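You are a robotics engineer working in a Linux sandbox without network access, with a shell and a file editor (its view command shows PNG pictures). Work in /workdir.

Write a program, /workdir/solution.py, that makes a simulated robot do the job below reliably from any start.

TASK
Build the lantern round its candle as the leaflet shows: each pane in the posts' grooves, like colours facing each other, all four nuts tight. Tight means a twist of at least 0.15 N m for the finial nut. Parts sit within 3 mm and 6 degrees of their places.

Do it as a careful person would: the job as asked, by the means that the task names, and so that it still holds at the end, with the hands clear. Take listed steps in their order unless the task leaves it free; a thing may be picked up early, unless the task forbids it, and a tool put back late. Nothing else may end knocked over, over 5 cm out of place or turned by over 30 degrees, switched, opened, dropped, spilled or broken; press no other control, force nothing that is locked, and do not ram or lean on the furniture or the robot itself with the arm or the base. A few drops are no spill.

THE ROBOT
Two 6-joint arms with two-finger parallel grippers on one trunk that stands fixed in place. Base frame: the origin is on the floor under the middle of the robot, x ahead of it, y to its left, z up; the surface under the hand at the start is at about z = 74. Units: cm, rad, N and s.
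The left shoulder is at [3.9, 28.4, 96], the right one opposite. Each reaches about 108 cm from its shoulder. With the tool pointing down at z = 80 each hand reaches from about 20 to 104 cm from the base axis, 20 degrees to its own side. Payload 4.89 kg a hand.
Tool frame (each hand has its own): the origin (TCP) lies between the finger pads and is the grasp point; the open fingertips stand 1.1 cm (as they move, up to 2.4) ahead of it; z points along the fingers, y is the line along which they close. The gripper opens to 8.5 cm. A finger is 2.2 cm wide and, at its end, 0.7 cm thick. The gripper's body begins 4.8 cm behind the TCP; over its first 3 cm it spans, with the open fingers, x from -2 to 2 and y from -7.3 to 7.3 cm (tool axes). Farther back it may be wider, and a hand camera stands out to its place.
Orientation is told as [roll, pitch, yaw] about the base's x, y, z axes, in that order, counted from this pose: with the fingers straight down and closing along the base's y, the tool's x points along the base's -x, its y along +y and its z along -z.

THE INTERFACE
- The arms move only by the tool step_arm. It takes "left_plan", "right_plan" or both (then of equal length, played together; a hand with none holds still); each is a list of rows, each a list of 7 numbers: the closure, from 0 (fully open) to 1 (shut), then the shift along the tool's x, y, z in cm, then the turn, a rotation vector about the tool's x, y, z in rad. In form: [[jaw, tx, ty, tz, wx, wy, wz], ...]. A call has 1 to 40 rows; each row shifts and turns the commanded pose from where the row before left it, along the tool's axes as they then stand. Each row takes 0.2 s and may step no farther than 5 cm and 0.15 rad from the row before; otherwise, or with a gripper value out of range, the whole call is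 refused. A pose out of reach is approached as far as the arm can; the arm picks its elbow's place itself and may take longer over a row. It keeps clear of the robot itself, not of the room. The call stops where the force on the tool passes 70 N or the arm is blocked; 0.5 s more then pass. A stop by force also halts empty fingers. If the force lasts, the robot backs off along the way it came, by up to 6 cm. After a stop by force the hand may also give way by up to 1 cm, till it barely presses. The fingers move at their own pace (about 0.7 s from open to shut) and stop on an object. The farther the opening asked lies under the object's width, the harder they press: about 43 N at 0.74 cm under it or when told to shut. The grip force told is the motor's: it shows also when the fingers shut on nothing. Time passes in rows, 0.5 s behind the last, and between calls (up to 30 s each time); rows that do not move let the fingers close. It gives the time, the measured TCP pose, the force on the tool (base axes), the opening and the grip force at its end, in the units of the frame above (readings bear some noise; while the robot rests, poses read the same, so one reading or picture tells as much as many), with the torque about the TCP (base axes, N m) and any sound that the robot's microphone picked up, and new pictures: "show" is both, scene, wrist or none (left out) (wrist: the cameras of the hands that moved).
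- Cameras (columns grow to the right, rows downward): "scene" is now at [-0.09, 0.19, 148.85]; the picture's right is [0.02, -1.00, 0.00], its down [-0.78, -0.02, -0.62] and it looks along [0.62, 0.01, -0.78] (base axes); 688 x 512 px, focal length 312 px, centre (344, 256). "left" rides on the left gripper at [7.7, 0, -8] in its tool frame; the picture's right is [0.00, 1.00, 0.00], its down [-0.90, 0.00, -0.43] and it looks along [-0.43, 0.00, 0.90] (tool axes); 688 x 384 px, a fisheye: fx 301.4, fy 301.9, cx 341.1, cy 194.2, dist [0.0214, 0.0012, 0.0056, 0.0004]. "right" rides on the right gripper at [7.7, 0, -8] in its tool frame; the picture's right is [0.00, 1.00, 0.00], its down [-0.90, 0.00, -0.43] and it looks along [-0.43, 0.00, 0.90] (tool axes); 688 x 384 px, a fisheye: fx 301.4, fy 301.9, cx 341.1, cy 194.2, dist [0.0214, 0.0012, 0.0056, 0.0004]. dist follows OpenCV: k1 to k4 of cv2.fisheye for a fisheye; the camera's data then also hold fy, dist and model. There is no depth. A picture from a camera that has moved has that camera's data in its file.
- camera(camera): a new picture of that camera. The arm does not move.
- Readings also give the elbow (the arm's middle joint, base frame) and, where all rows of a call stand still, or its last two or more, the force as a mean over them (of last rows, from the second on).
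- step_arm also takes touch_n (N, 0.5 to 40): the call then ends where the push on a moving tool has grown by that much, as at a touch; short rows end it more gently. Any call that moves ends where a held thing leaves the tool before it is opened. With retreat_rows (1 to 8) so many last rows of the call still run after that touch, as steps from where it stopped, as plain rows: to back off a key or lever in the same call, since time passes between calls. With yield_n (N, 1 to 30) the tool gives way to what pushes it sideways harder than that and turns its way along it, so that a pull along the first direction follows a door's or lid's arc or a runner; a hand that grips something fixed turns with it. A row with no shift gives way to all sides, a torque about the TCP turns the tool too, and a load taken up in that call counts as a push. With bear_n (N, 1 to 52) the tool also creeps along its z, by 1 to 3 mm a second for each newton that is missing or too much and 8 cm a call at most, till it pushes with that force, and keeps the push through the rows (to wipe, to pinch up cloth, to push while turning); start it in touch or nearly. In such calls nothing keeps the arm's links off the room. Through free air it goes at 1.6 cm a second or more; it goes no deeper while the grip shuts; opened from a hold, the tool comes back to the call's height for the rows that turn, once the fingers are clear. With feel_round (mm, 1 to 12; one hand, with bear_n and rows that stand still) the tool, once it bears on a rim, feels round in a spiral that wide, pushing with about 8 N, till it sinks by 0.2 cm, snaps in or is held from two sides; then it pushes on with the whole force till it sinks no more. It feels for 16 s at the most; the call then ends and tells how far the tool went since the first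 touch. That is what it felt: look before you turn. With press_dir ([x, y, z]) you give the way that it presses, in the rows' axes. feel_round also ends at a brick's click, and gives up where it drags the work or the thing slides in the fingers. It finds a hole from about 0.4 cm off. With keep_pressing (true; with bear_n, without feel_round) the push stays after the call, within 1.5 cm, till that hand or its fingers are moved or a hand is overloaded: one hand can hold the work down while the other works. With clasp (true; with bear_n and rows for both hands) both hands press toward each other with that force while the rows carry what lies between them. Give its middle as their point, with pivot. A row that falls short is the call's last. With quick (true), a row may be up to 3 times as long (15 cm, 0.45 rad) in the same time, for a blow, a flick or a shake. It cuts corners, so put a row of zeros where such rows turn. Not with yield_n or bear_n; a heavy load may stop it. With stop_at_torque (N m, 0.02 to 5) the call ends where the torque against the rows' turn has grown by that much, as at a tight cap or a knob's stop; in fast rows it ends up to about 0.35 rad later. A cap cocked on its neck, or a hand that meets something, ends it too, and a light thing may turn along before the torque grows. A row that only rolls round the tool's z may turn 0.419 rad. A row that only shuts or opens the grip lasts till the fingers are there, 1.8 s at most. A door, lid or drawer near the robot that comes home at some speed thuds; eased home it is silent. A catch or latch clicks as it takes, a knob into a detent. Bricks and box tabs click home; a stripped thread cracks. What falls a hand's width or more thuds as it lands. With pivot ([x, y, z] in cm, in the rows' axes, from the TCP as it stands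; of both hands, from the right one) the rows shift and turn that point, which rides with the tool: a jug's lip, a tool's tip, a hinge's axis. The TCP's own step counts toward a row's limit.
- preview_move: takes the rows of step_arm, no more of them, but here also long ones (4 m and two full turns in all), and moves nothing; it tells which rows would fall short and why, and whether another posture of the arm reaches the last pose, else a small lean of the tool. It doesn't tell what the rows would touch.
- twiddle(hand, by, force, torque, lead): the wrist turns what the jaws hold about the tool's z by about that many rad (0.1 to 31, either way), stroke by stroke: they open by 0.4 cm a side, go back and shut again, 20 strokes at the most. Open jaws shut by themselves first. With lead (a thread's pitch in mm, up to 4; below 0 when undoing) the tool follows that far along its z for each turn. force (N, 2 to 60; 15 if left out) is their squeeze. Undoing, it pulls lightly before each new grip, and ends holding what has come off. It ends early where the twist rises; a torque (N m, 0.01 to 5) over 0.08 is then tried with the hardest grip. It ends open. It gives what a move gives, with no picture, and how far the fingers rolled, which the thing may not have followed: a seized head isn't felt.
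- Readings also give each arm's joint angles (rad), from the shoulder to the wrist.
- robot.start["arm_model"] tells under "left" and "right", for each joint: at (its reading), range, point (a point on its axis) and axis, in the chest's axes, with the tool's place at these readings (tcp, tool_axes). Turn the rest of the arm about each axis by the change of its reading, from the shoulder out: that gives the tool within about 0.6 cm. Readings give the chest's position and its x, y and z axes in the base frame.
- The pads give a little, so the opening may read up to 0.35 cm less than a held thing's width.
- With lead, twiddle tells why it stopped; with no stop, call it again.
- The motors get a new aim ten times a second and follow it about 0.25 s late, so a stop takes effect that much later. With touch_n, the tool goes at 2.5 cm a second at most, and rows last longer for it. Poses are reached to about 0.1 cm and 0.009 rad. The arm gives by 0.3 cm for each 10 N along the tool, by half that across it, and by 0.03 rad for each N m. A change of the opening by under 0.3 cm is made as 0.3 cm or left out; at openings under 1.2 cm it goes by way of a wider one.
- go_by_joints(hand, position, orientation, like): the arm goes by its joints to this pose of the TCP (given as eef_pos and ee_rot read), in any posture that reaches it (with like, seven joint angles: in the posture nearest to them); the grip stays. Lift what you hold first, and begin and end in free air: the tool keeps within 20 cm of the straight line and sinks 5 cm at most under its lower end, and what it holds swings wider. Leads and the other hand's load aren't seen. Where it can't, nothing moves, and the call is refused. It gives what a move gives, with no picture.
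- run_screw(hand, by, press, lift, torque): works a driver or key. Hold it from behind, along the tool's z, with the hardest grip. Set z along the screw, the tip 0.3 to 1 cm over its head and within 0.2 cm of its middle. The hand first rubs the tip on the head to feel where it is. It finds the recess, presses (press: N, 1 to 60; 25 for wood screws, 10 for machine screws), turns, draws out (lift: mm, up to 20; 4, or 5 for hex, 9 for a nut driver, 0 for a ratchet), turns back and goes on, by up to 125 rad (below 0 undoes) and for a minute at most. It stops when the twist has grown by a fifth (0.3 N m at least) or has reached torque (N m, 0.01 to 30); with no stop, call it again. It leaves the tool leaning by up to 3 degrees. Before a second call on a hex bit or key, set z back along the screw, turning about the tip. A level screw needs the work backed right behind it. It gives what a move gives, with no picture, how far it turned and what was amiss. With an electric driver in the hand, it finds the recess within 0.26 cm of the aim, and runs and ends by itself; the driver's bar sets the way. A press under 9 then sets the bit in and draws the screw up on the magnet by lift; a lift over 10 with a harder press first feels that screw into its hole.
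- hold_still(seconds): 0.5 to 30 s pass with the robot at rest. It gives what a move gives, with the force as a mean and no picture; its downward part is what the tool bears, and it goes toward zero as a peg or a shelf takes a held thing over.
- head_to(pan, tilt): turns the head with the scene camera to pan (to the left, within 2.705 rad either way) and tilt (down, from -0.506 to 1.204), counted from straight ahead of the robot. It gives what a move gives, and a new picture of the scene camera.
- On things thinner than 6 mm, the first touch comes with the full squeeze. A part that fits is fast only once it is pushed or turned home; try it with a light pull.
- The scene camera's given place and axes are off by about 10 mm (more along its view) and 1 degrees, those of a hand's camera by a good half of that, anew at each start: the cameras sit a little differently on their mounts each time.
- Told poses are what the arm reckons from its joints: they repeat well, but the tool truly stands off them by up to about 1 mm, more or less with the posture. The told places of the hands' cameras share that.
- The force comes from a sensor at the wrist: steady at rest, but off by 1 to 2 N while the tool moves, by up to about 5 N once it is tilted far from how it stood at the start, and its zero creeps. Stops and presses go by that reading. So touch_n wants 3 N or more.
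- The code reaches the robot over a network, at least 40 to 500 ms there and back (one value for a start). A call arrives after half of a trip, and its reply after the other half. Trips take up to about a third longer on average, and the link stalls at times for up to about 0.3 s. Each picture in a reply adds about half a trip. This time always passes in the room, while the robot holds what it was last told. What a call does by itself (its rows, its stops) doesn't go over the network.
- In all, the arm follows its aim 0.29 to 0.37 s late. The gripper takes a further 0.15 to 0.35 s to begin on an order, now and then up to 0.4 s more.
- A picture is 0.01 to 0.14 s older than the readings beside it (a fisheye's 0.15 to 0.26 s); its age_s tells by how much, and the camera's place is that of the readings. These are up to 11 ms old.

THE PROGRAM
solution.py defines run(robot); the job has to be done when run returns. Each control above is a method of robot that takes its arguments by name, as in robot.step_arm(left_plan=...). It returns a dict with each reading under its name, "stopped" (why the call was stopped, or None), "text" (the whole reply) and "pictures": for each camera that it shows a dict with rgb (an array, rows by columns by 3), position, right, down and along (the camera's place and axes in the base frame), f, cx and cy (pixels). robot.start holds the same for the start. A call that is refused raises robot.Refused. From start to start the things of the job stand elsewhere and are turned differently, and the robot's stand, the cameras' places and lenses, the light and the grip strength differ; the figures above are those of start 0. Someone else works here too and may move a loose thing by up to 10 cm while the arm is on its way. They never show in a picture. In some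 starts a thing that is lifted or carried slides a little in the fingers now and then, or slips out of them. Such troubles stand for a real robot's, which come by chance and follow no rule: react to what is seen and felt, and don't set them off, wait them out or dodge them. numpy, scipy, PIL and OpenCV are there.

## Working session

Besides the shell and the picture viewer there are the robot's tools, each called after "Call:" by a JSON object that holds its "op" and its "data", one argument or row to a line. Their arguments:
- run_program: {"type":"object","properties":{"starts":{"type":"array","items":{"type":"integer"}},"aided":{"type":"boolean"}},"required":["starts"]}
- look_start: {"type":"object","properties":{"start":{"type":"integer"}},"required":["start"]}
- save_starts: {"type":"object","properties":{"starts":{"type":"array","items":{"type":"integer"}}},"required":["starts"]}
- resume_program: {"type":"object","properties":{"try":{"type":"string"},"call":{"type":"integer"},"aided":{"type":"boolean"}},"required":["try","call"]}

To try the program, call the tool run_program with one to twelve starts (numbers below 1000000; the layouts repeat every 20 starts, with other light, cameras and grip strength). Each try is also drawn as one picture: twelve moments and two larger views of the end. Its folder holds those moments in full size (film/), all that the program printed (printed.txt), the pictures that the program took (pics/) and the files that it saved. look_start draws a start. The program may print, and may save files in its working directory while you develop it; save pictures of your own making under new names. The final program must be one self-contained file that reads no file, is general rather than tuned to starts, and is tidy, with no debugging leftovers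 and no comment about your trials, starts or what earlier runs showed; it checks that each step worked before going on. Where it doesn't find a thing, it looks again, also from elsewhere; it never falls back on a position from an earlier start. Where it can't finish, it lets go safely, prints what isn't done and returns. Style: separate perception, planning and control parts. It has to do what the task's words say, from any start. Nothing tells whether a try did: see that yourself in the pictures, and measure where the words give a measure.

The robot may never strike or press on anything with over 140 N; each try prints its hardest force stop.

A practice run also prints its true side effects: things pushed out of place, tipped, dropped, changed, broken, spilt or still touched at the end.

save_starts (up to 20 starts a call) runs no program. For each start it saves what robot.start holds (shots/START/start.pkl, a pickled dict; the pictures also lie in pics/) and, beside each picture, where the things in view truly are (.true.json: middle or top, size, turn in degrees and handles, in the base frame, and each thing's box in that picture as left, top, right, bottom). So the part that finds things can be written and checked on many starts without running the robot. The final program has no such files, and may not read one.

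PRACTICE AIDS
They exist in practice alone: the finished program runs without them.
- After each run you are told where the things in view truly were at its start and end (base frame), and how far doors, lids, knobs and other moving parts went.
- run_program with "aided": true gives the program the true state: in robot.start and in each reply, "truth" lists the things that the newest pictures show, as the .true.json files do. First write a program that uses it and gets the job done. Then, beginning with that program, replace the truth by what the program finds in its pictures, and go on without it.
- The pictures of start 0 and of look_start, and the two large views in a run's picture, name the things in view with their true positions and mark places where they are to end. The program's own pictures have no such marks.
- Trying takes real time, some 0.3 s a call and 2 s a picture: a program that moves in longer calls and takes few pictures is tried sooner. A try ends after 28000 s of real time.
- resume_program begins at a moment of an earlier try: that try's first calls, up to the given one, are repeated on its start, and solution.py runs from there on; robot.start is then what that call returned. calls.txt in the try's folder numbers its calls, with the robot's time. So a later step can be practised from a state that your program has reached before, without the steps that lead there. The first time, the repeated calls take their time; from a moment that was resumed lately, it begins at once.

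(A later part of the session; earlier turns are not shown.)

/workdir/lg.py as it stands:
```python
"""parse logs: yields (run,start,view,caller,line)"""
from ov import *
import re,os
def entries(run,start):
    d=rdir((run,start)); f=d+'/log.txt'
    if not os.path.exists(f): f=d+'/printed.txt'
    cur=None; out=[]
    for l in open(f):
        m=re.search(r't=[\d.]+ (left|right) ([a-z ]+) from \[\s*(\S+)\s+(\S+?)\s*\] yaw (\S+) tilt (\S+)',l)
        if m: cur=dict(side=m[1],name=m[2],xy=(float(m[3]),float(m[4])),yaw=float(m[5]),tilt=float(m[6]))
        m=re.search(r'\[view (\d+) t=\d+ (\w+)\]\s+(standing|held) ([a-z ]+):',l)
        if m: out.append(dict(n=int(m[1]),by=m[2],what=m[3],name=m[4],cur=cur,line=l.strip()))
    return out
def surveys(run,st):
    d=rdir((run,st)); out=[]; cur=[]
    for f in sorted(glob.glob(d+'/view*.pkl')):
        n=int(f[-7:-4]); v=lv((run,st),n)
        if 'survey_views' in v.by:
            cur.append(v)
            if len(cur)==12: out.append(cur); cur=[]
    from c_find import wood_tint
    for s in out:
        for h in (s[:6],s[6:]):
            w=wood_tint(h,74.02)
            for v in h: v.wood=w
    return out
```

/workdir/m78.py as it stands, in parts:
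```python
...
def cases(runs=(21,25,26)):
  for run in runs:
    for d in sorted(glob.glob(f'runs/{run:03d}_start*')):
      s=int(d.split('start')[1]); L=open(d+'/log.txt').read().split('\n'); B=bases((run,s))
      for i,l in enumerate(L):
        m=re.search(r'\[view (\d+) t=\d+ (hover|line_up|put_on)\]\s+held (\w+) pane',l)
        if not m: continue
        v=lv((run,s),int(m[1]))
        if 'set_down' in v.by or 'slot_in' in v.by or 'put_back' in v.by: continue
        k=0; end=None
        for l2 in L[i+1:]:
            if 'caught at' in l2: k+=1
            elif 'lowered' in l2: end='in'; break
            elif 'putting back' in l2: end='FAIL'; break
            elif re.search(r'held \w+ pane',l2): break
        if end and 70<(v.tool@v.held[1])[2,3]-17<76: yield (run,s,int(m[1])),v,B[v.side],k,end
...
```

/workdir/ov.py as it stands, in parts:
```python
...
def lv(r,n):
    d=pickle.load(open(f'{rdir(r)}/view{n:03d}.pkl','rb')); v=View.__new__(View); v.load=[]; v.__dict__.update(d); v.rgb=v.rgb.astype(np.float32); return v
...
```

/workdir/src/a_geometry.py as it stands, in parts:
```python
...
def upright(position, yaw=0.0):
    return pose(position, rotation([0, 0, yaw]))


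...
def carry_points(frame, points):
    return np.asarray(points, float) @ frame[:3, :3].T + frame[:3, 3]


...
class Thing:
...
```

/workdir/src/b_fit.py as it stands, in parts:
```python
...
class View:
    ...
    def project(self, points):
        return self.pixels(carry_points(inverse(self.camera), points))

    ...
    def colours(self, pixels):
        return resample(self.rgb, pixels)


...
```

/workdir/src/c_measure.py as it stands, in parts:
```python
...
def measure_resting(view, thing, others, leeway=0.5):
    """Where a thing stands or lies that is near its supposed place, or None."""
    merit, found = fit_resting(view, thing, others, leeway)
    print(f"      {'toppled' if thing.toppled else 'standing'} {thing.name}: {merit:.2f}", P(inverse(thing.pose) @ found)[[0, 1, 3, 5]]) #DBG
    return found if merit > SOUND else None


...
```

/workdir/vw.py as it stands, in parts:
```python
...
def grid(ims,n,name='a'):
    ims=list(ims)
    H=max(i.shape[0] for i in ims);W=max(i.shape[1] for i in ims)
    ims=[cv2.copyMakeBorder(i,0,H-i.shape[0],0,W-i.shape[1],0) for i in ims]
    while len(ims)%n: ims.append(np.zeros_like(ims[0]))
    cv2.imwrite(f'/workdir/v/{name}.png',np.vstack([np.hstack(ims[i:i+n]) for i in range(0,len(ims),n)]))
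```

```bash
cd /workdir && sed -i "s/for d in sorted(glob.glob(f'runs\/{run:03d}_start\*')):/for d in [x[:-8] for x in sorted(glob.glob(f'runs\/{run:03d}_start*\/log.txt'))]:/" m78.py && python3 m78.py | cut -c1-200 | sed 's/cam-1 //'
```

```text
(21, 0, 46) r pane 1.00 y  0.01 roll -0.002 yaw -0.003 | lant 0.90 x -0.02 y -0.03 yaw -0.003 | posts -0.02 -0.04 | need y -0.04 yaw  0.000 | n  0 spot  0.00  0.00
(21, 0, 50) r pane 1.00 y  0.02 roll -0.002 yaw -0.002 | lant 0.82 x  0.01 y -0.00 yaw  0.001 | posts  0.03 -0.05 | need y -0.02 yaw  0.003 | n  0 spot  0.00  0.00
(21, 0, 54) r pane 0.98 y  0.04 roll -0.001 yaw  0.001 | lant 0.81 x  0.19 y  0.07 yaw  0.004 | posts  0.02  0.07 | need y  0.03 yaw  0.003 | n  0 spot  0.00  0.00
(21, 0, 58) r pane 1.00 y  0.02 roll -0.002 yaw -0.002 | lant 0.79 x  0.09 y  0.02 yaw  0.003 | posts  0.04  0.02 | need y  0.00 yaw  0.005 | n  0 spot  0.00  0.00
(21, 15, 46) r pane 0.94 y  0.09 roll -0.001 yaw -0.000 | lant 0.89 x  0.06 y  0.01 yaw  0.001 | posts  0.03  0.13 | need y -0.07 yaw  0.001 | n  0 spot  0.00  0.00
(21, 15, 50) r pane 0.94 y  0.08 roll -0.001 yaw -0.001 | lant 0.78 x -0.06 y -0.06 yaw  0.004 | posts -0.02 -0.10 | need y -0.14 yaw  0.005 | n  5 spot  0.06 -0.09
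(21, 15, 57) r pane 0.80 y  0.08 roll -0.000 yaw -0.003 | lant 0.73 x  0.11 y  0.08 yaw -0.012 | posts  0.03  0.20 | need y -0.01 yaw -0.009 | n  0 spot  0.00  0.00
(21, 15, 61) r pane 0.81 y  0.10 roll  0.000 yaw -0.001 | lant 0.74 x  0.12 y -0.05 yaw  0.001 | posts -0.05 -0.04 | need y -0.14 yaw  0.001 | n  0 spot  0.00  0.00
(21, 17, 46) r pane 1.00 y  0.01 roll -0.005 yaw -0.004 | lant 0.92 x  0.02 y  0.01 yaw -0.010 | posts  0.02  0.08 | need y  0.00 yaw -0.006 | n  1 spot -0.12  0.00
(21, 17, 53) r cam+1 pane 0.93 y -0.01 roll  0.005 yaw -0.003 | lant 0.85 x -0.11 y  0.03 yaw -0.003 | posts -0.03  0.01 | need y  0.04 yaw  0.000 | n  0 spot  0.00  0.00
(21, 17, 57) r cam+1 pane 0.90 y -0.01 roll  0.005 yaw -0.002 | lant 0.87 x  0.06 y  0.04 yaw -0.001 | posts  0.03 -0.01 | need y  0.06 yaw  0.001 | n  0 spot  0.00  0.00
(21, 17, 61) r cam+1 pane 0.95 y  0.02 roll  0.007 yaw -0.005 | lant 0.82 x  0.05 y  0.00 yaw -0.004 | posts -0.07  0.06 | need y -0.02 yaw  0.001 | n  0 spot  0.00  0.00
(21, 18, 55) l pane 1.00 y  0.06 roll  0.004 yaw  0.006 | lant 0.92 x  0.01 y -0.07 yaw  0.003 | posts -0.13 -0.09 | need y -0.13 yaw -0.003 | n  1 spot -0.12  0.00
(21, 18, 62) r pane 1.00 y  0.03 roll -0.002 yaw -0.001 | lant 0.82 x  0.09 y -0.16 yaw  0.006 | posts -0.09 -0.20 | need y -0.19 yaw  0.007 | n  0 spot  0.00  0.00
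(21, 18, 66) r pane 0.93 y  0.03 roll -0.004 yaw  0.002 | lant 0.80 x  0.04 y -0.03 yaw  0.005 | posts -0.07 -0.03 | need y -0.05 yaw  0.003 | n  0 spot  0.00  0.00
(21, 18, 70) r pane 0.82 y  0.03 roll -0.003 yaw -0.001 | lant 0.77 x  0.10 y  0.03 yaw -0.004 | posts  0.03  0.08 | need y  0.00 yaw -0.003 | n  1 spot -0.12  0.00
(25, 14, 50) r pane 0.96 y -0.00 roll -0.007 yaw -0.003 | lant 0.87 x  0.04 y -0.08 yaw  0.001 | posts -0.07 -0.05 | need y -0.07 yaw  0.004 | n  1 spot -0.12  0.00
(25, 14, 57) r cam+1 pane 0.97 y  0.01 roll  0.009 yaw -0.003 | lant 0.70 x  0.01 y -0.03 yaw -0.007 | posts -0.00 -0.02 | need y -0.05 yaw -0.005 | n  0 spot  0.00  0.00
(25, 14, 61) r cam+1 pane 0.82 y -0.03 roll  0.006 yaw  0.001 | lant 0.81 x  0.02 y -0.05 yaw  0.000 | posts -0.03 -0.08 | need y -0.02 yaw -0.001 | n  1 spot -0.12  0.00
(25, 14, 68) r pane 0.81 y -0.00 roll -0.008 yaw  0.000 | lant 0.68 x  0.12 y -0.07 yaw  0.002 | posts -0.05 -0.02 | need y -0.07 yaw  0.002 | n  0 spot  0.00  0.00
(25, 21, 48) r pane 1.00 y  0.01 roll -0.002 yaw -0.001 | lant 0.89 x -0.07 y -0.22 yaw -0.001 | posts -0.19 -0.29 | need y -0.24 yaw -0.000 | n  0 spot  0.00  0.00
(25, 21, 66) r pane 1.00 y  0.02 roll -0.002 yaw -0.001 | lant 0.95 x -0.03 y -0.05 yaw -0.003 | posts -0.04 -0.04 | need y -0.06 yaw -0.002 | n  0 spot  0.00  0.00
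(25, 21, 71) r pane 1.00 y  0.02 roll -0.001 yaw -0.000 | lant 0.83 x  0.08 y -0.01 yaw -0.003 | posts -0.08  0.09 | need y -0.03 yaw -0.003 | n  0 spot  0.00  0.00
(25, 21, 75) r pane 1.00 y  0.01 roll -0.002 yaw -0.001 | lant 0.79 x  0.07 y  0.02 yaw -0.003 | posts  0.00 -0.03 | need y  0.00 yaw -0.003 | n  0 spot  0.00  0.00
(25, 21, 79) r pane 0.87 y  0.01 roll -0.003 yaw -0.001 | lant 0.77 x -0.01 y -0.01 yaw -0.008 | posts -0.02  0.05 | need y -0.02 yaw -0.008 | n  0 spot  0.00  0.00
(25, 22, 54) l cam+1 pane 1.00 y  0.01 roll  0.000 yaw  0.000 | lant 0.94 x -0.02 y -0.14 yaw -0.004 | posts -0.13 -0.11 | need y -0.15 yaw -0.005 | n  0 spot  0.00  0.00
(25, 22, 72) r pane 1.00 y  0.03 roll -0.002 yaw -0.002 | lant 0.83 x -0.04 y -0.02 yaw -0.003 | posts -0.04  0.03 | need y -0.05 yaw -0.001 | n  0 spot  0.00  0.00
(25, 22, 76) r pane 0.96 y  0.03 roll -0.002 yaw -0.003 | lant 0.80 x  0.06 y  0.02 yaw -0.004 | posts  0.00 -0.01 | need y -0.01 yaw -0.001 | n  0 spot  0.00  0.00
(25, 22, 80) r pane 1.00 y  0.02 roll -0.003 yaw -0.004 | lant 0.75 x -0.04 y -0.02 yaw -0.002 | posts -0.03  0.09 | need y -0.04 yaw  0.002 | n  0 spot  0.00  0.00
(25, 23, 46) r pane 1.00 y -0.02 roll -0.005 yaw -0.004 | lant 0.88 x -0.08 y  0.16 yaw -0.007 | posts  0.08  0.27 | need y  0.18 yaw -0.002 | n 19 spot   nan   nan
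(25, 23, 65) r pane 1.00 y -0.01 roll -0.004 yaw -0.004 | lant 0.89 x  0.08 y -0.02 yaw  0.005 | posts -0.02  0.02 | need y -0.01 yaw  0.009 | n  0 spot  0.00  0.00
(25, 23, 69) r pane 1.00 y -0.03 roll -0.006 yaw -0.004 | lant 0.84 x  0.10 y  0.16 yaw -0.000 | posts  0.25  0.16 | need y  0.18 yaw  0.004 | n  1 spot -0.12  0.00
(25, 23, 76) r pane 0.87 y -0.04 roll -0.007 yaw -0.001 | lant 0.75 x -0.01 y -0.00 yaw -0.003 | posts -0.05  0.03 | need y  0.03 yaw -0.002 | n  0 spot  0.00  0.00
(25, 23, 80) r pane 0.95 y -0.03 roll -0.006 yaw  0.000 | lant 0.79 x -0.07 y -0.05 yaw  0.005 | posts -0.05 -0.08 | need y -0.03 yaw  0.005 | n  2 spot  0.12  0.00
(25, 25, 63) r pane 1.00 y  0.04 roll  0.001 yaw  0.000 | lant 0.89 x  0.03 y -0.12 yaw -0.003 | posts -0.14 -0.06 | need y -0.16 yaw -0.003 | n  2 spot  0.12  0.00
(25, 25, 71) r pane 1.00 y  0.04 roll  0.001 yaw -0.001 | lant 0.80 x  0.02 y  0.01 yaw  0.003 | posts  0.03 -0.11 | need y -0.02 yaw  0.005 | n  0 spot  0.00  0.00
(25, 25, 75) r pane 0.83 y  0.03 roll -0.000 yaw -0.002 | lant 0.77 x  0.05 y -0.03 yaw -0.001 | posts -0.01 -0.03 | need y -0.06 yaw  0.001 | n  1 spot -0.12  0.00
(25, 25, 82) r pane 0.97 y  0.02 roll -0.003 yaw  0.004 | lant 0.71 x -0.09 y -0.02 yaw -0.004 | posts -0.06  0.06 | need y -0.03 yaw -0.008 | n  0 spot  0.00  0.00
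(25, 26, 66) r pane 0.90 y  0.04 roll -0.004 yaw  0.001 | lant 0.89 x  0.02 y -0.14 yaw  0.006 | posts -0.03 -0.04 | need y -0.18 yaw  0.005 | n  0 spot  0.00  0.00
(25, 26, 70) r pane 0.95 y  0.04 roll -0.005 yaw  0.001 | lant 0.79 x -0.20 y -0.02 yaw  0.009 | posts  0.00 -0.00 | need y -0.06 yaw  0.007 | n  0 spot  0.00  0.00
(25, 26, 74) r pane 0.88 y  0.06 roll -0.003 yaw  0.001 | lant 0.75 x  0.06 y  0.02 yaw -0.002 | posts  0.02  0.09 | need y -0.04 yaw -0.003 | n  0 spot  0.00  0.00
(25, 26, 80) r pane 0.96 y  0.06 roll -0.003 yaw  0.001 | lant 0.75 x  0.11 y  0.01 yaw  0.012 | posts  0.10 -0.06 | need y -0.04 yaw  0.011 | n  2 spot  0.12  0.00
(25, 27, 47) l pane 1.00 y -0.02 roll  0.001 yaw -0.002 | lant 0.90 x -0.04 y  0.07 yaw -0.008 | posts  0.04  0.11 | need y  0.09 yaw -0.007 | n  0 spot  0.00  0.00
(25, 27, 51) r pane 0.92 y  0.09 roll  0.001 yaw  0.002 | lant 0.76 x  0.04 y -0.14 yaw -0.007 | posts -0.17 -0.10 | need y -0.23 yaw -0.009 | n  0 spot  0.00  0.00
(25, 27, 56) r pane 0.40 y -0.12 roll -0.011 yaw -0.016 | lant 0.46 x  0.62 y  0.27 yaw  0.065 | posts -0.12 -0.14 | need y  0.40 yaw  0.080 | n  0 spot   nan   nan
(25, 27, 74) r pane 0.81 y  0.11 roll  0.006 yaw -0.002 | lant 0.81 x  0.03 y -0.07 yaw -0.003 | posts -0.08 -0.06 | need y -0.18 yaw -0.001 | n  1 spot -0.12  0.00
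(25, 28, 46) r pane 0.97 y  0.04 roll -0.005 yaw -0.000 | lant 0.93 x  0.02 y -0.08 yaw -0.000 | posts  0.01 -0.12 | need y -0.12 yaw -0.000 | n  0 spot  0.00  0.00
(25, 28, 50) r pane 0.92 y  0.03 roll -0.005 yaw -0.001 | lant 0.77 x  0.02 y  0.05 yaw -0.004 | posts  0.02  0.05 | need y  0.02 yaw -0.003 | n  0 spot  0.00  0.00
(25, 28, 54) r pane 0.91 y  0.04 roll -0.005 yaw -0.002 | lant 0.80 x -0.04 y -0.10 yaw  0.002 | posts -0.09 -0.03 | need y -0.14 yaw  0.004 | n  0 spot  0.00  0.00
(25, 28, 58) r pane 0.81 y  0.05 roll -0.004 yaw -0.001 | lant 0.75 x  0.03 y  0.02 yaw  0.004 | posts  0.05  0.02 | need y -0.03 yaw  0.005 | n  0 spot  0.00  0.00
(26, 14, 53) r pane 0.96 y -0.01 roll -0.006 yaw -0.002 | lant 0.85 x  0.08 y  0.04 yaw -0.002 | posts  0.02  0.09 | need y  0.05 yaw  0.000 | n  0 spot  0.00  0.00
(26, 14, 60) r pane 0.94 y  0.01 roll -0.005 yaw  0.000 | lant 0.74 x  0.02 y -0.26 yaw  0.002 | posts -0.10 -0.29 | need y -0.28 yaw  0.001 | n 11 spot -0.24  0.00
(26, 14, 70) r cam+1 pane 0.96 y -0.02 roll  0.005 yaw  0.001 | lant 0.74 x -0.05 y  0.11 yaw  0.003 | posts  0.01  0.09 | need y  0.14 yaw  0.003 | n 12 spot  0.24  0.00
(26, 14, 80) r pane 0.87 y -0.03 roll -0.008 yaw  0.001 | lant 0.70 x  0.07 y  0.13 yaw  0.010 | posts  0.18  0.09 | need y  0.16 yaw  0.009 | n  0 spot  0.00  0.00
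(26, 25, 49) r pane 1.00 y  0.07 roll  0.002 yaw  0.000 | lant 0.90 x -0.01 y -0.05 yaw -0.003 | posts -0.05  0.04 | need y -0.12 yaw -0.003 | n  6 spot  0.06  0.09
(26, 25, 60) r pane 1.00 y  0.06 roll  0.001 yaw -0.001 | lant 0.81 x  0.03 y -0.06 yaw -0.000 | posts -0.06 -0.09 | need y -0.12 yaw  0.001 | n  0 spot  0.00  0.00
(26, 25, 67) r pane 0.88 y  0.05 roll  0.000 yaw -0.001 | lant 0.76 x -0.01 y -0.11 yaw -0.002 | posts -0.13 -0.10 | need y -0.16 yaw -0.002 | n  0 spot  0.00  0.00
(26, 25, 74) r pane 0.64 y  0.13 roll  0.007 yaw -0.001 | lant 0.74 x  0.02 y -0.08 yaw  0.003 | posts -0.07 -0.08 | need y -0.22 yaw  0.003 | n  1 spot -0.12  0.00
(26, 28, 49) r pane 0.96 y  0.05 roll -0.005 yaw  0.001 | lant 0.88 x -0.02 y  0.03 yaw  0.005 | posts  0.04 -0.07 | need y -0.02 yaw  0.005 | n  2 spot  0.12  0.00
(26, 28, 59) r cam+1 pane 0.91 y -0.04 roll  0.005 yaw -0.000 | lant 0.79 x  0.06 y -0.09 yaw  0.002 | posts -0.07 -0.07 | need y -0.04 yaw  0.002 | n  0 spot  0.00  0.00
(26, 28, 66) r cam+1 pane 0.87 y -0.05 roll  0.005 yaw -0.001 | lant 0.78 x -0.16 y -0.03 yaw  0.007 | posts -0.00 -0.04 | need y  0.02 yaw  0.008 | n  0 spot  0.00  0.00
(26, 28, 73) r cam+1 pane 0.90 y -0.05 roll  0.005 yaw -0.001 | lant 0.75 x  0.01 y  0.04 yaw -0.000 | posts -0.05 -0.05 | need y  0.09 yaw  0.001 | n  0 spot  0.00  0.00
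(26, 3, 49) r pane 0.92 y  0.05 roll -0.003 yaw  0.004 | lant 0.86 x -0.05 y -0.04 yaw  0.001 | posts -0.02  0.06 | need y -0.09 yaw -0.003 | n 19 spot   nan   nan
(26, 3, 68) r pane 0.91 y  0.05 roll -0.003 yaw  0.003 | lant 0.84 x  0.01 y -0.02 yaw  0.002 | posts -0.01  0.10 | need y -0.07 yaw -0.001 | n  5 spot  0.06 -0.09
(26, 3, 78) r pane 0.92 y  0.04 roll -0.003 yaw  0.003 | lant 0.82 x  0.02 y  0.00 yaw  0.000 | posts -0.00  0.08 | need y -0.04 yaw -0.003 | n  0 spot  0.00  0.00
(26, 3, 85) r pane 0.94 y  0.03 roll -0.004 yaw  0.001 | lant 0.84 x  0.01 y  0.02 yaw -0.004 | posts  0.02  0.05 | need y -0.00 yaw -0.005 | n  0 spot  0.00  0.00
(26, 3, 92) r pane 0.81 y  0.03 roll -0.004 yaw  0.001 | lant 0.81 x -0.03 y -0.10 yaw  0.005 | posts -0.05 -0.20 | need y -0.13 yaw  0.004 | n  1 spot -0.12  0.00
```

```bash
cd /workdir && cat > m79.py <<'EOF'
from lg import *
from c_measure import *
ims=[]
for r,s in ((26,3),(26,25),(26,14)):
  for e in [e for e in entries(r,s) if e['name']=='post' and e['by']=='pick_up'][:2]:
    v=lv((r,s),e['n']); T=measure_resting(v,Thing('post',upright([*e['cur']['xy'],75.45],e['cur']['yaw'])),[])
    x,y=np.meshgrid(np.linspace(-1.3,1.3,390),np.linspace(-1.3,1.3,390))
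    a=v.colours(v.project(carry_points(T,np.stack([x,y,0*x+11],-1))))
    a=(255*np.clip(a/a[100:290,100:290].max()*.9,0,1)**.7).astype(np.uint8)[...,::-1].copy()
    for t in np.arange(-1,1.01,.2):
        k=int(round((t+1.3)*150)); a[k,:12]=a[k,-12:]=a[:12,k]=a[-12:,k]=(0,0,255)
    ims.append(a)
grid(ims,3)
EOF
python3 m79.py
```

```text
      standing post: 1.00 [-0.012 -0.003  0.    -0.002]
      standing post: 0.93 [-0.01   0.001  0.     0.   ]
      standing post: 0.98 [0.002 0.005 0.    0.002]
      standing post: 1.00 [0.017 0.011 0.    0.001]
      standing post: 1.00 [ 0.004 -0.003  0.    -0.015]
      standing post: 1.00 [ 0.015 -0.018  0.    -0.004]
```

View /workdir/v/a.png

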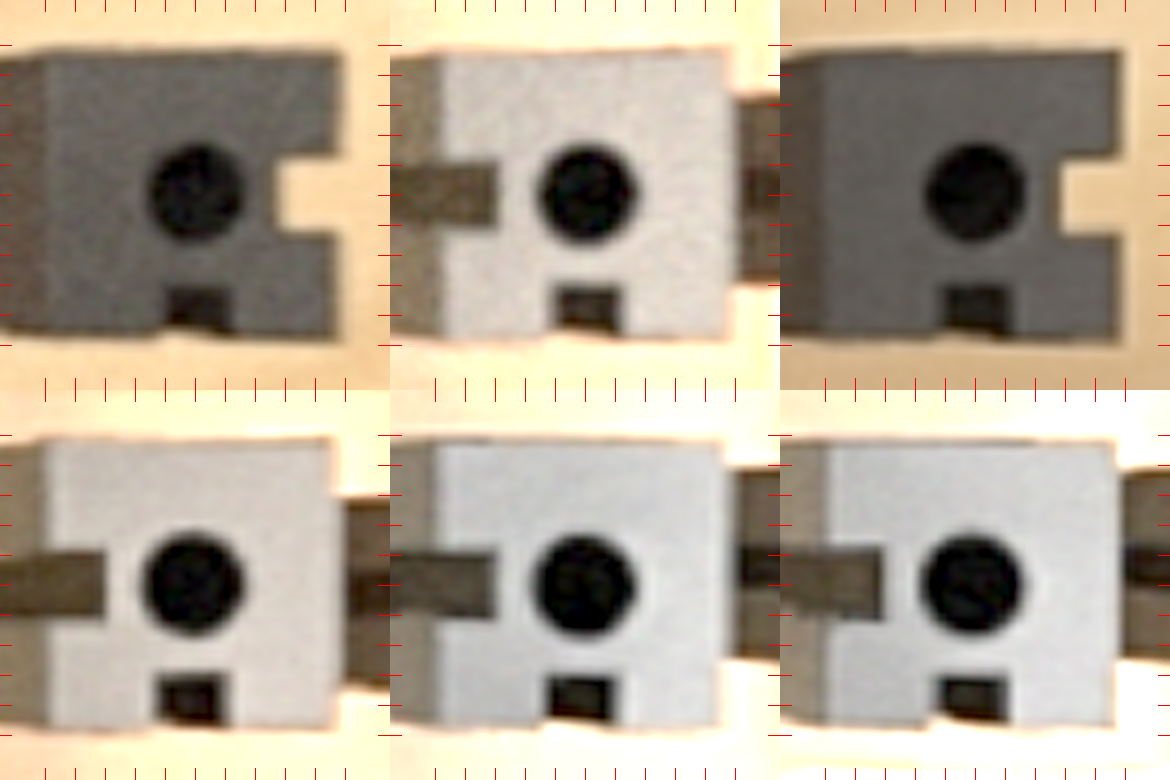

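```bash
cd /workdir && wc -l src/* && cat src/g_job.py
```

```text
   259 src/a_geometry.py
   307 src/b_fit.py
   311 src/c_find.py
   204 src/c_measure.py
   211 src/d_plan.py
    78 src/d_reach.py
   129 src/e_control.py
    77 src/f_screw.py
   499 src/g_job.py
  2075 total
from f_screw import *
# =============================================================================
# The job
# =============================================================================

OUTWARD = {"left": 1, "right": -1}
NOMINAL_TABLE = 74.0
SURVEY_SPOTS = ((48, 32), (68, 32), (88, 32), (84, 9), (66, 9), (48, 9))
CALIBRATION_POSES = (((0, 0, 28), 0, 0), ((0, 4, 20), -QUARTER, 0.4), ((0, -4, 19), -QUARTER, -0.45),
                     ((0, 4, 19), QUARTER, -0.45), ((0, 0, 18), QUARTER, 0), ((0, 0, 18), 0, 0))
ENTRY_SPOTS = sorted(((0.12 * (n + m % 2 / 2), 0.09 * m) for n in range(-3, 3) for m in range(-2, 3)),
                     key=lambda spot: np.hypot(spot[0], 1.5 * spot[1]))[:19]
PLACE_TOLERANCE, TURN_TOLERANCE = 0.3, np.radians(4)
SLIDE_ROOM, HOVER = 2.5, 4.0
TRIES = 6


class Job:
    """Keeps track of what is where, and builds the lantern part by part."""

    def __init__(self, robot):
        self.arms = {side: Arm(robot, side) for side in OUTWARD}
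        self.table = NOMINAL_TABLE
        self.bases = {}             # the base's pose as each hand reckons it
        self.built = {}             # for each filled seat, the part, posed from the base
        self.tight = []             # the seats of the nuts that are tight
        self.loose = []             # all that stands beside the lantern
        self.screwing = None
        self.jostled = False        # whether the lantern may have been pushed since it was last located
        self.table_top = None
        self.let_go_at = pose()     # where a hand last parted with something
        self.surveys = 0

    # ---- what is where

    def lantern(self, side="left"):
        base = self.bases[side]
        return [Thing("base", base)] + [Thing(part.kind, base @ part.pose, part.colour) for part in self.built.values()]

    def things(self, side="left", without=None):
        return [thing for thing in self.loose if thing is not without] + self.lantern(side)

    def planner(self, things=None):
        hands = {side: (arm.reach, arm.aim) for side, arm in self.arms.items()}
        return Planner(hands, self.bases["left"], things or self.things(), self.table_top)

    def move_lantern(self, side, base):
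        change = base @ inverse(self.bases[side])
        self.bases = {hand: change @ old for hand, old in self.bases.items()}

    # ---- moving about

    def safe_height(self, arm, tool):
        if not self.bases:
            return self.table + 22
        return max(safe_height(self.things(), frame, arm.held) for frame in (arm.aim, tool)) + bool(arm.held) * SLIDE_ROOM

    def go(self, arm, tool):
        """Takes this hand to a pose, once the other one is out of the way."""
        for other in self.arms.values():
            if other is not arm:
                self.park(other)
        arm.travel(tool, self.safe_height(arm, tool))

    def park(self, arm):
        rest = tool_pose([45, 50 * OUTWARD[arm.side], self.table + 30])
        if gap(arm.aim, rest) > 1:
            arm.travel(rest, self.safe_height(arm, rest))

    def view_from(self, arm, tool, spare=1.5):
        self.go(arm, arm.reach.within(tool, spare))
        return arm.look()

    # ---- looking

    def survey_views(self, arm):
        """Pictures of the hand's half of the table. Each survey takes them from other places."""
        x, y = ((0, 0), (4, 5), (-4, -4))[self.surveys % 3]
        arm.grip(FULL_OPENING)
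        views = [self.view_from(arm, tool_pose([ahead + x, (aside + y) * OUTWARD[arm.side], self.table + 33],
                                               0, -0.2 if ahead < 80 else 0))
                 for ahead, aside in SURVEY_SPOTS]
        arm.wood = wood_tint(views, self.table)
        for view in views:
            view.wood = arm.wood
        return views

    def survey_both(self):
        views = {side: self.survey_views(arm) for side, arm in self.arms.items()}
        self.surveys += 1
        return views, Evidence(views["left"] + views["right"], self.table)

    def get_bearings(self):
        """Finds the base, calibrates each hand's camera on it, and maps the table."""
        self.bases = {}
        views, evidence = self.survey_both()
        base, bases = Finder(evidence).base(), {}
        if base is None:
            raise Setback("the base isn't to be seen")
        for side in ("right", "left"):
            arm = self.arms[side]
            close = [self.view_from(arm, tool_pose(base[:3, 3] + offset, yaw, tilt))
                     for offset, yaw, tilt in CALIBRATION_POSES]
            fit, arm.mount = calibrate(close + views[side], base)
            print("      calibration", side, fit.share(), P(fit.pose), fit.mount_step) #DBG
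            if fit.share() < 0.75:
                raise Setback("the base isn't where it was seen")
            bases[side] = fit.pose
            for view in views[side]:
                view.camera = view.tool @ arm.mount
        self.bases, self.table = bases, np.mean([base[2, 3] for base in bases.values()])
        self.take_stock(Evidence(views["left"] + views["right"], self.table))

    def take_stock(self, evidence):
        """Lists what stands beside the lantern. Where a part is lacking, it may have fallen."""
        finder, wanted = Finder(evidence), Counter(seat.kind for seat in SEATS if seat not in self.built)
        self.loose, self.table_top = finder.all_round(self.bases["left"], wanted), finder.top
        lacking = wanted - Counter(thing.kind for thing in self.loose)
        for kind, guess in (("candle", finder.stray_candles), ("post", finder.stray_posts)):
            if lacking[kind]:
                stray = find_stray(evidence.views, kind, guess(self.things()), self.things(), self.let_go_at)
                self.loose += [stray] if stray else []
        if lacking["nut"]:
            self.loose += finder.stray_nuts(lacking["nut"], self.things())
        print("\n      stock", [(t.name, *np.round(t.pose[:2, 3], 1).tolist()) for t in self.loose]) #DBG

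    def survey(self):
        """Maps the table anew, and follows the lantern if it has been moved."""
        views, evidence = self.survey_both()
        base, parts, views = self.bases["left"], list(self.built.values()), views["left"] + views["right"]
        fit = fit_lantern(views, base, parts, [], 0.5)
        print("      resurvey", fit.share(), P(inverse(base) @ fit.pose)) #DBG
        found = Finder(evidence).base(any(part.kind == "roof" for part in parts)) if fit.share() < 0.55 else None
        if found is not None:
            guess = upright([*found[:2, 3], base[2, 3]], yaw_of(base) + wrapped(yaw_of(found) - yaw_of(base), QUARTER))
            fit = max(fit, fit_lantern(views, guess, parts, [], 1.5), key=Fit.share)
        if fit.share() >= 0.55 and corner_shift(base, fit.pose) > 0.25:
            self.move_lantern("left", fit.pose)
            self.jostled = True
        self.take_stock(evidence)

    def locate_lantern(self, arm):
        """Measures the lantern's place from three sides. Returns the views."""
        base = self.bases[arm.side]
        spot = [*base[:2, 3], self.safe_height(arm, tool_pose(base[:3, 3])) + 1]
        views = [self.view_from(arm, arm.reach.upright_tool(spot, roll)) for roll in (-2.1, 0, 2.1)]
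        fit = fit_lantern(views, base, list(self.built.values()), self.loose, 0.4)
        print(f"      located {arm.side}: {len(fit.met)} {fit.share():.2f}", P(inverse(base) @ fit.pose)[[0, 1, 5]], self.jostled) #DBG
        if fit.share() >= 0.55:
            self.move_lantern(arm.side, fit.pose)
            self.jostled = False
        return views

    def sight_lantern(self, arm, view):
        """Checks that the lantern stands where it did, as far as the view shows it."""
        base = self.bases[arm.side]
        fit = fit_lantern([view], base, list(self.built.values()), self.loose, 0.2)
        print(f"      lantern: {len(fit.met)} {fit.share():.2f}", P(inverse(base) @ fit.pose)[[0, 1, 5]]) #DBG
        if len(fit.met) >= 30 and (fit.share() < 0.35 or corner_shift(base, fit.pose) > 0.5):
            self.jostled = True
            raise Setback("the lantern isn't where it was")

    def remeasure(self, arm, thing, view):
        found = measure_resting(view, thing, self.things(arm.side, thing))
        if found is None:
            raise Setback(f"the {thing.name} isn't where it was seen")
        thing.pose = found

    def views_of(self, transfer):
        """Measures the part from the safe height, from up to three sides. Yields the views so far."""
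        arm, thing = self.arms[transfer.side], transfer.thing
        pick, views = thing.pose @ transfer.grip, []
        arm.grip(HANDLING[thing.kind].opening)
        above = arm.reach.within(at_height(pick, self.safe_height(arm, pick) + 1))
        for tool in (above, *(arm.reach.upright_tool(above[:3, 3], roll) @ pose([-4, 0, -2]) for roll in (QUARTER, -QUARTER))):
            views.append(self.view_from(arm, tool))
            if thing.kind == "nut":
                thing.pose = nut_attitude(views[-1], thing, self.things(arm.side, thing))
            self.remeasure(arm, thing, views[-1])
            yield views

    def look_over(self, transfer):
        """Checks that the part is there, and finds out how a nut rests, where a candle has its wick and a post its grooves."""
        thing, looks = transfer.thing, self.views_of(transfer)
        if thing.kind == "candle" and lean_of(thing.pose) > 1:
            thing.pose = wick_ahead(list(looks)[-1], thing)
        elif thing.kind == "candle" and not thing.toppled:
            if not any(wick_on_top(views[-1], thing) for views in looks):
                thing.pose = thing.end_for_end().pose
        elif thing.kind == "post" and not thing.toppled:
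            for views in looks:
                thing.pose, clarity = grooves_ahead(views, thing.pose)
                print("      grooves", round(clarity, 2)) #DBG
                if clarity > 0.25:
                    break
        else:
            next(looks)

    def confirm(self, arm, part):
        """Looks at a part that was just put down. Returns its pose, or None where it can't be made out."""
        above = at_height(tool_pose(part.pose[:3, 3], yaw_of(arm.aim)), self.safe_height(arm, arm.aim) + 2)
        for tool in (above, above @ pose([-4, 3, -2]), above @ pose([-4, -3, -2])):
            found = measure_resting(self.view_from(arm, tool), part, self.things(arm.side), 0.25)
            if found is not None:
                return found
        return None

    # ---- choosing

    def open_seats(self, name):
        return [seat for seat in SEATS if seat.name == name and seat not in self.built]

    def next_step(self, parts):
        """The next transfer for these parts; where there is no other, one that leaves the hand hardly any room."""
        planner, seats = self.planner(), self.open_seats(parts[0].name)
        return planner.next_step(parts, seats) or replace(planner, margin=0.05).next_step(parts, seats)

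    def settle(self, plan, *arguments):
        """What the plan gives once the thing that it moves has been looked over, or None."""
        seen = []
        while (transfer := plan(*arguments)) and transfer.thing not in seen:
            self.look_over(transfer)
            seen.append(transfer.thing)
        return transfer

    # ---- picking up

    def take(self, arm, thing, grip):
        """Comes down on the thing with open fingers and grips it."""
        pick, handling = thing.pose @ grip, HANDLING[thing.kind]
        arm.move(at_height(pick, thing.top + 3.5))
        if arm.feel(pick):
            raise Setback(f"something is in the way of the {thing.name}")
        arm.grip(0)
        if not handling.width[0] <= arm.opening <= handling.width[1]:
            raise Setback(f"the fingers didn't close on the {thing.name}")
        landing = between_pads(inverse(arm.pose) @ pick, thing.kind == "roof")
        arm.held = Thing(thing.kind, landing @ inverse(grip), thing.colour)

    def pick_up(self, transfer):
        arm, thing = self.arms[transfer.side], transfer.thing
        arm.grip(HANDLING[thing.kind].opening)
        self.go(arm, at_height(thing.pose @ transfer.grip, thing.top + 5))
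        self.remeasure(arm, thing, arm.look())
        self.take(arm, thing, transfer.grip)
        self.loose.remove(thing)
        arm.move(arm.reach.within(raised(arm.aim, 3.2), SPARE_REACH), stride=0.8)

    # ---- putting down

    def hover(self, arm, goal):
        """Holds the load a little above the goal, and allows for how far it has sunk in the fingers.

        Returns the view from there, or None if it's unclear how the load sits.
        """
        view = self.view_from(arm, raised(goal, HOVER) @ inverse(arm.held.pose), SPARE_REACH)
        drop = measure_drop(view, arm.held)
        if drop is None:
            return None
        arm.held.pose = shifted(arm.held.pose, -drop * view.tool[2, :3])
        return view

    def line_up(self, arm, goal):
        """Brings the load's foot just over the place where it meets the lantern on its way to the goal."""
        mouth = at_height(goal, self.bases[arm.side][2, 3] + HANDLING[arm.held.kind].entry)
        for _ in range(3):
            view = self.hover(arm, mouth)
            if view is None:
                raise Setback(f"the {arm.held.name} has slid in the fingers")
            self.sight_lantern(arm, arm.loaded(view))
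            if not arm.feel(raised(mouth, 0.3) @ inverse(arm.held.pose)):
                return arm.centre_load(goal)
            self.jostled = True
        raise Setback(f"something is in the way of the {arm.held.name}")

    def enter(self, arm, goal):
        """Dips the load's foot from just over its entry into its hole or grooves, trying spot after spot round the goal."""
        top, start = arm.aim[2, 3], arm.height_over(goal)
        for x, y in ENTRY_SPOTS:
            arm.centre_load(goal @ pose([x, y, 0]))
            if not arm.feel(raised(arm.aim, -min(1.5, start + 0.4)), 4, 0.15) or arm.height_over(goal) < max(start - 1, 0.35):
                return
            print("      caught at", x, y, arm.height_over(goal), arm.force) #DBG
            self.jostled = True
            arm.follow(at_height(arm.aim, top))
        raise Setback(f"the {arm.held.name} doesn't go in")

    def lower(self, arm, goal):
        """Lets the load down its rod or grooves till it stands."""
        for force in (6, 9, 12):
            if arm.height_over(goal) < 0.35:
                break
            if not arm.feel(raised(arm.aim, -max(arm.height_over(goal) - 1, 0)), force):
                arm.feel(raised(arm.aim, -arm.height_over(goal) - 1), force, 0.15)
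            print("      lowered", force, round(arm.height_over(goal), 2), arm.force) #DBG
        if arm.height_over(goal) > 0.5 and not has_sunk(arm.look(), arm.held, arm.height_over(goal)):
            raise Setback(f"the {arm.held.name} doesn't go all the way down")

    def put_on(self, arm, goal):
        """Puts the load into its place in the lantern; a nut is started on its thread."""
        if arm.held.kind == "nut":
            self.screwing = Screwing(arm)
            turn = yaw_of(self.screwing.wound_up(goal[:3, 3]) @ arm.held.pose)
            self.line_up(arm, upright(goal[:3, 3], turn))
            self.screwing.start()
        else:
            self.line_up(arm, goal)
            self.enter(arm, goal)
            self.lower(arm, goal)

    def set_down(self, arm, goal):
        """Stands or lays the load on the table, by touch."""
        self.hover(arm, raised(goal, 2))
        tool = goal @ inverse(arm.held.pose)
        if not arm.feel(raised(tool, 0.8), 6):
            arm.feel(raised(tool, -0.8), 4, 0.15)

    def slot_in(self, arm, goal):
        """Puts a pane into a slot of the rack, by touch."""
        self.hover(arm, raised(goal, PANE_HEIGHT))
        arm.feel(raised(goal, RACK_TOP - RACK_FLOOR + 0.3) @ inverse(arm.held.pose))
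        self.enter(arm, goal)
        self.lower(arm, goal)

    def put_back(self, arm, thing):
        """Returns the load to where it was taken from; a post is stood on the table instead."""
        self.rise(arm)
        goals, base = [thing.pose], self.bases[arm.side]
        if thing.kind == "post":
            goals = [base @ seat.pose for seat in self.planner().open_spots(thing)
                     if clearance(arm.reach, base @ seat.pose @ inverse(arm.held.pose), arm.held, self.things()) > 0.4] + goals
        (self.slot_in if thing.kind == "pane" else self.set_down)(arm, goals[0])
        arm.release(HANDLING[thing.kind].opening - 0.4)

    def rise(self, arm):
        height = max(arm.aim[2, 3], self.safe_height(arm, arm.aim))
        arm.follow(arm.reach.within(at_height(arm.aim, height), SPARE_REACH), stride=1.5)

    # ---- the whole

    def bring(self, transfer):
        """Carries out a transfer. Returns the part as it then stands."""
        arm, thing = self.arms[transfer.side], transfer.thing
        print(f"   t={arm.reading['time_s']} {transfer.side} {thing.name} from", thing.pose[:2, 3], "yaw", round(yaw_of(thing.pose @ transfer.grip), 2), "tilt", round(lean_of(transfer.grip), 2), "to", transfer.place[:3, 3]) #DBG
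        if self.jostled or thing.kind == "pane":
            self.locate_lantern(arm)
        part = Thing(thing.kind, self.bases[arm.side] @ transfer.place, thing.colour)
        try:
            self.pick_up(transfer)
            (self.put_on if transfer.seat in SEATS else self.set_down)(arm, part.pose)
        except Setback:
            if arm.held:
                print("      putting back") #DBG
                self.put_back(arm, thing)
            elif gap(arm.aim @ inverse(transfer.grip), part.pose) < 1:      # lost right over its place: it may be in
                arm.release(HANDLING[thing.kind].opening - 0.4)
                found = self.confirm(arm, part)
                if found is not None:
                    return Thing(part.kind, found, part.colour)
            raise
        finally:
            self.let_go_at = arm.aim
        arm.release(HANDLING[thing.kind].opening - 0.4)
        if thing.kind != "nut" or transfer.seat not in SEATS:
            if self.jostled:
                self.locate_lantern(arm)
                part.pose = self.bases[arm.side] @ transfer.place
            found = self.confirm(arm, part)
            part.pose = part.pose if found is None else found
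        return part

    def fill(self, name):
        """Puts one more part of this name into the lantern. Returns its seat."""
        parts = sorted((thing for thing in self.loose if thing.name == name), key=lambda thing: -thing.pose[0, 3])
        if not parts:
            raise Setback(f"no {name} is to be seen")
        for _ in range(7):
            transfer = self.settle(self.next_step, parts)
            if transfer is None:
                raise Setback(f"no hand can get at the {name}")
            part, base = self.bring(transfer), self.bases[transfer.side]
            miss = inverse(base @ transfer.place) @ part.pose
            print("      seated", P(miss)[[0, 1, 5]]) #DBG
            if transfer.seat in SEATS and gap(miss, pose()) < PLACE_TOLERANCE and abs(yaw_of(miss)) < TURN_TOLERANCE:
                self.built[transfer.seat] = Thing(part.kind, transfer.place @ miss if name == "roof" else transfer.place, part.colour)
                return transfer.seat
            self.loose.append(part)
            parts = [part] if part.name == name else parts
        raise Setback(f"the {name} doesn't come to sit right")

    def turn_post(self, post, turn):
        """Turns a post of the lantern a little, by shifting a pane that stands in its groove."""
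        seat = min((seat for seat in self.built if seat.kind == "pane"), key=lambda seat: gap(seat.pose, post.pose))
        base = self.bases["left"]
        pane = Thing("pane", base @ seat.pose, seat.colour)
        others = [thing for thing in self.things() if thing.kind != "pane" or gap(thing.pose, pane.pose) > 1]
        transfer = self.planner(others).assembly(pane, [seat])
        if transfer is None:
            raise Setback("no hand can square the post")
        arm = self.arms[transfer.side]
        goal = self.bases[arm.side] @ seat.pose
        push = np.cross(np.sign(turn) * UP, goal[:3, 3] - (self.bases[arm.side] @ post.pose)[:3, 3]) / ROD_OFFSET
        arm.grip(HANDLING["pane"].opening)
        self.go(arm, raised(goal @ transfer.grip, 5))
        self.take(arm, Thing("pane", goal, seat.colour), transfer.grip)
        arm.centre_load(shifted(goal, GROOVE_PLAY * push))
        arm.centre_load(goal)
        arm.release(HANDLING["pane"].opening - 0.4)

    def square_posts(self):
        """Checks that the panes have left the posts square, and sets them right if not."""
        arm, posts = self.arms["right"], [seat for seat in SEATS if seat.kind == "post"]
        for _ in range(5):
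            views = self.locate_lantern(arm)
            turns = {post: measure_turn(views, self.bases[arm.side] @ post.pose, self.lantern(arm.side)) for post in posts}
            print("      turns", np.degrees(list(turns.values()))) #DBG
            worst = max(posts, key=lambda post: abs(turns[post]))
            if abs(turns[worst]) < TURN_TOLERANCE:
                return
            self.turn_post(worst, -turns[worst])
        print("A post stays a little out of square.")

    def fasten(self, seat):
        """Screws the nut that was last put on tight."""
        arm = self.screwing.arm
        position = (self.bases[arm.side] @ seat.pose @ grip_on(*HANDLING["nut"].contacts, HANDLING["nut"].ahead))[:3, 3]
        if np.linalg.norm(arm.aim[:3, 3] - position) > 1.5:
            arm.release(HANDLING["nut"].opening)
            self.go(arm, self.screwing.wound_up(position + 3.5 * UP))
            if arm.feel(self.screwing.wound_up(position)):
                raise Setback("something is in the way of the nut")
        self.screwing.finish(position)
        self.tight.append(seat)

    def free_the_nuts(self):
        """Moves those nuts into the open that the finished lantern would keep the hands from."""
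        base, seats = self.bases["left"], self.open_seats("nut")
        finished = [Thing("base", base)] + [Thing(seat.kind, base @ seat.pose) for seat in SEATS if seat.kind != "nut"]
        fixtures = [thing for thing in self.loose if thing.kind in ("leaflet", "board", "rack")]
        for nut in [thing for thing in self.loose if thing.kind == "nut" and gap(thing.pose, base) < 18]:
            if not self.planner(finished + fixtures).assembly(nut, seats):
                transfer = self.settle(lambda: self.planner().aside(nut))
                if transfer:
                    self.loose.append(self.bring(transfer))

    def free_hands(self):
        """Opens and raises the hands; what one still holds is first stood on whatever lies below it."""
        for arm in self.arms.values():
            if arm.held:
                arm.feel(at_height(arm.aim, self.table), 4)
            if arm.jaw == 1:
                arm.release(min(arm.opening + 1.5, FULL_OPENING))
            self.rise(arm)

    def persist(self, step, *arguments):
        """Carries out a step; after a setback it looks round afresh and tries again."""
        for attempt in range(TRIES):
            try:
                if attempt:
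                    self.free_hands()
                    if self.bases:
                        self.survey()
                return step(*arguments)
            except Setback as setback:
                if attempt == TRIES - 1:
                    raise
                print(f"Looking again: {setback}.")

    def build(self):
        self.persist(self.get_bearings)
        for name in [seat.name for seat in SEATS]:
            if name == "roof":
                self.persist(self.square_posts)
            seat = self.persist(self.fill, name)
            if name == "candle":
                self.persist(self.free_the_nuts)
            if name == "nut":
                self.persist(self.fasten, seat)

    def undone(self):
        return [seat.name for seat in SEATS if seat not in (self.tight if seat.kind == "nut" else self.built)]

    def withdraw(self):
        self.free_hands()
        for arm in self.arms.values():
            self.park(arm)


def run(robot):
    job = Job(robot)
    try:
        job.build()
        print("The lantern is built, and its four nuts are tight.")
    except (Setback, robot.Refused) as setback:
        print(f"Stopping: {setback}. Not done: {', '.join(job.undone())}.")
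    try:
        job.withdraw()
    except (Setback, robot.Refused) as setback:
        print(f"The hands couldn't be drawn back: {setback}.")
```

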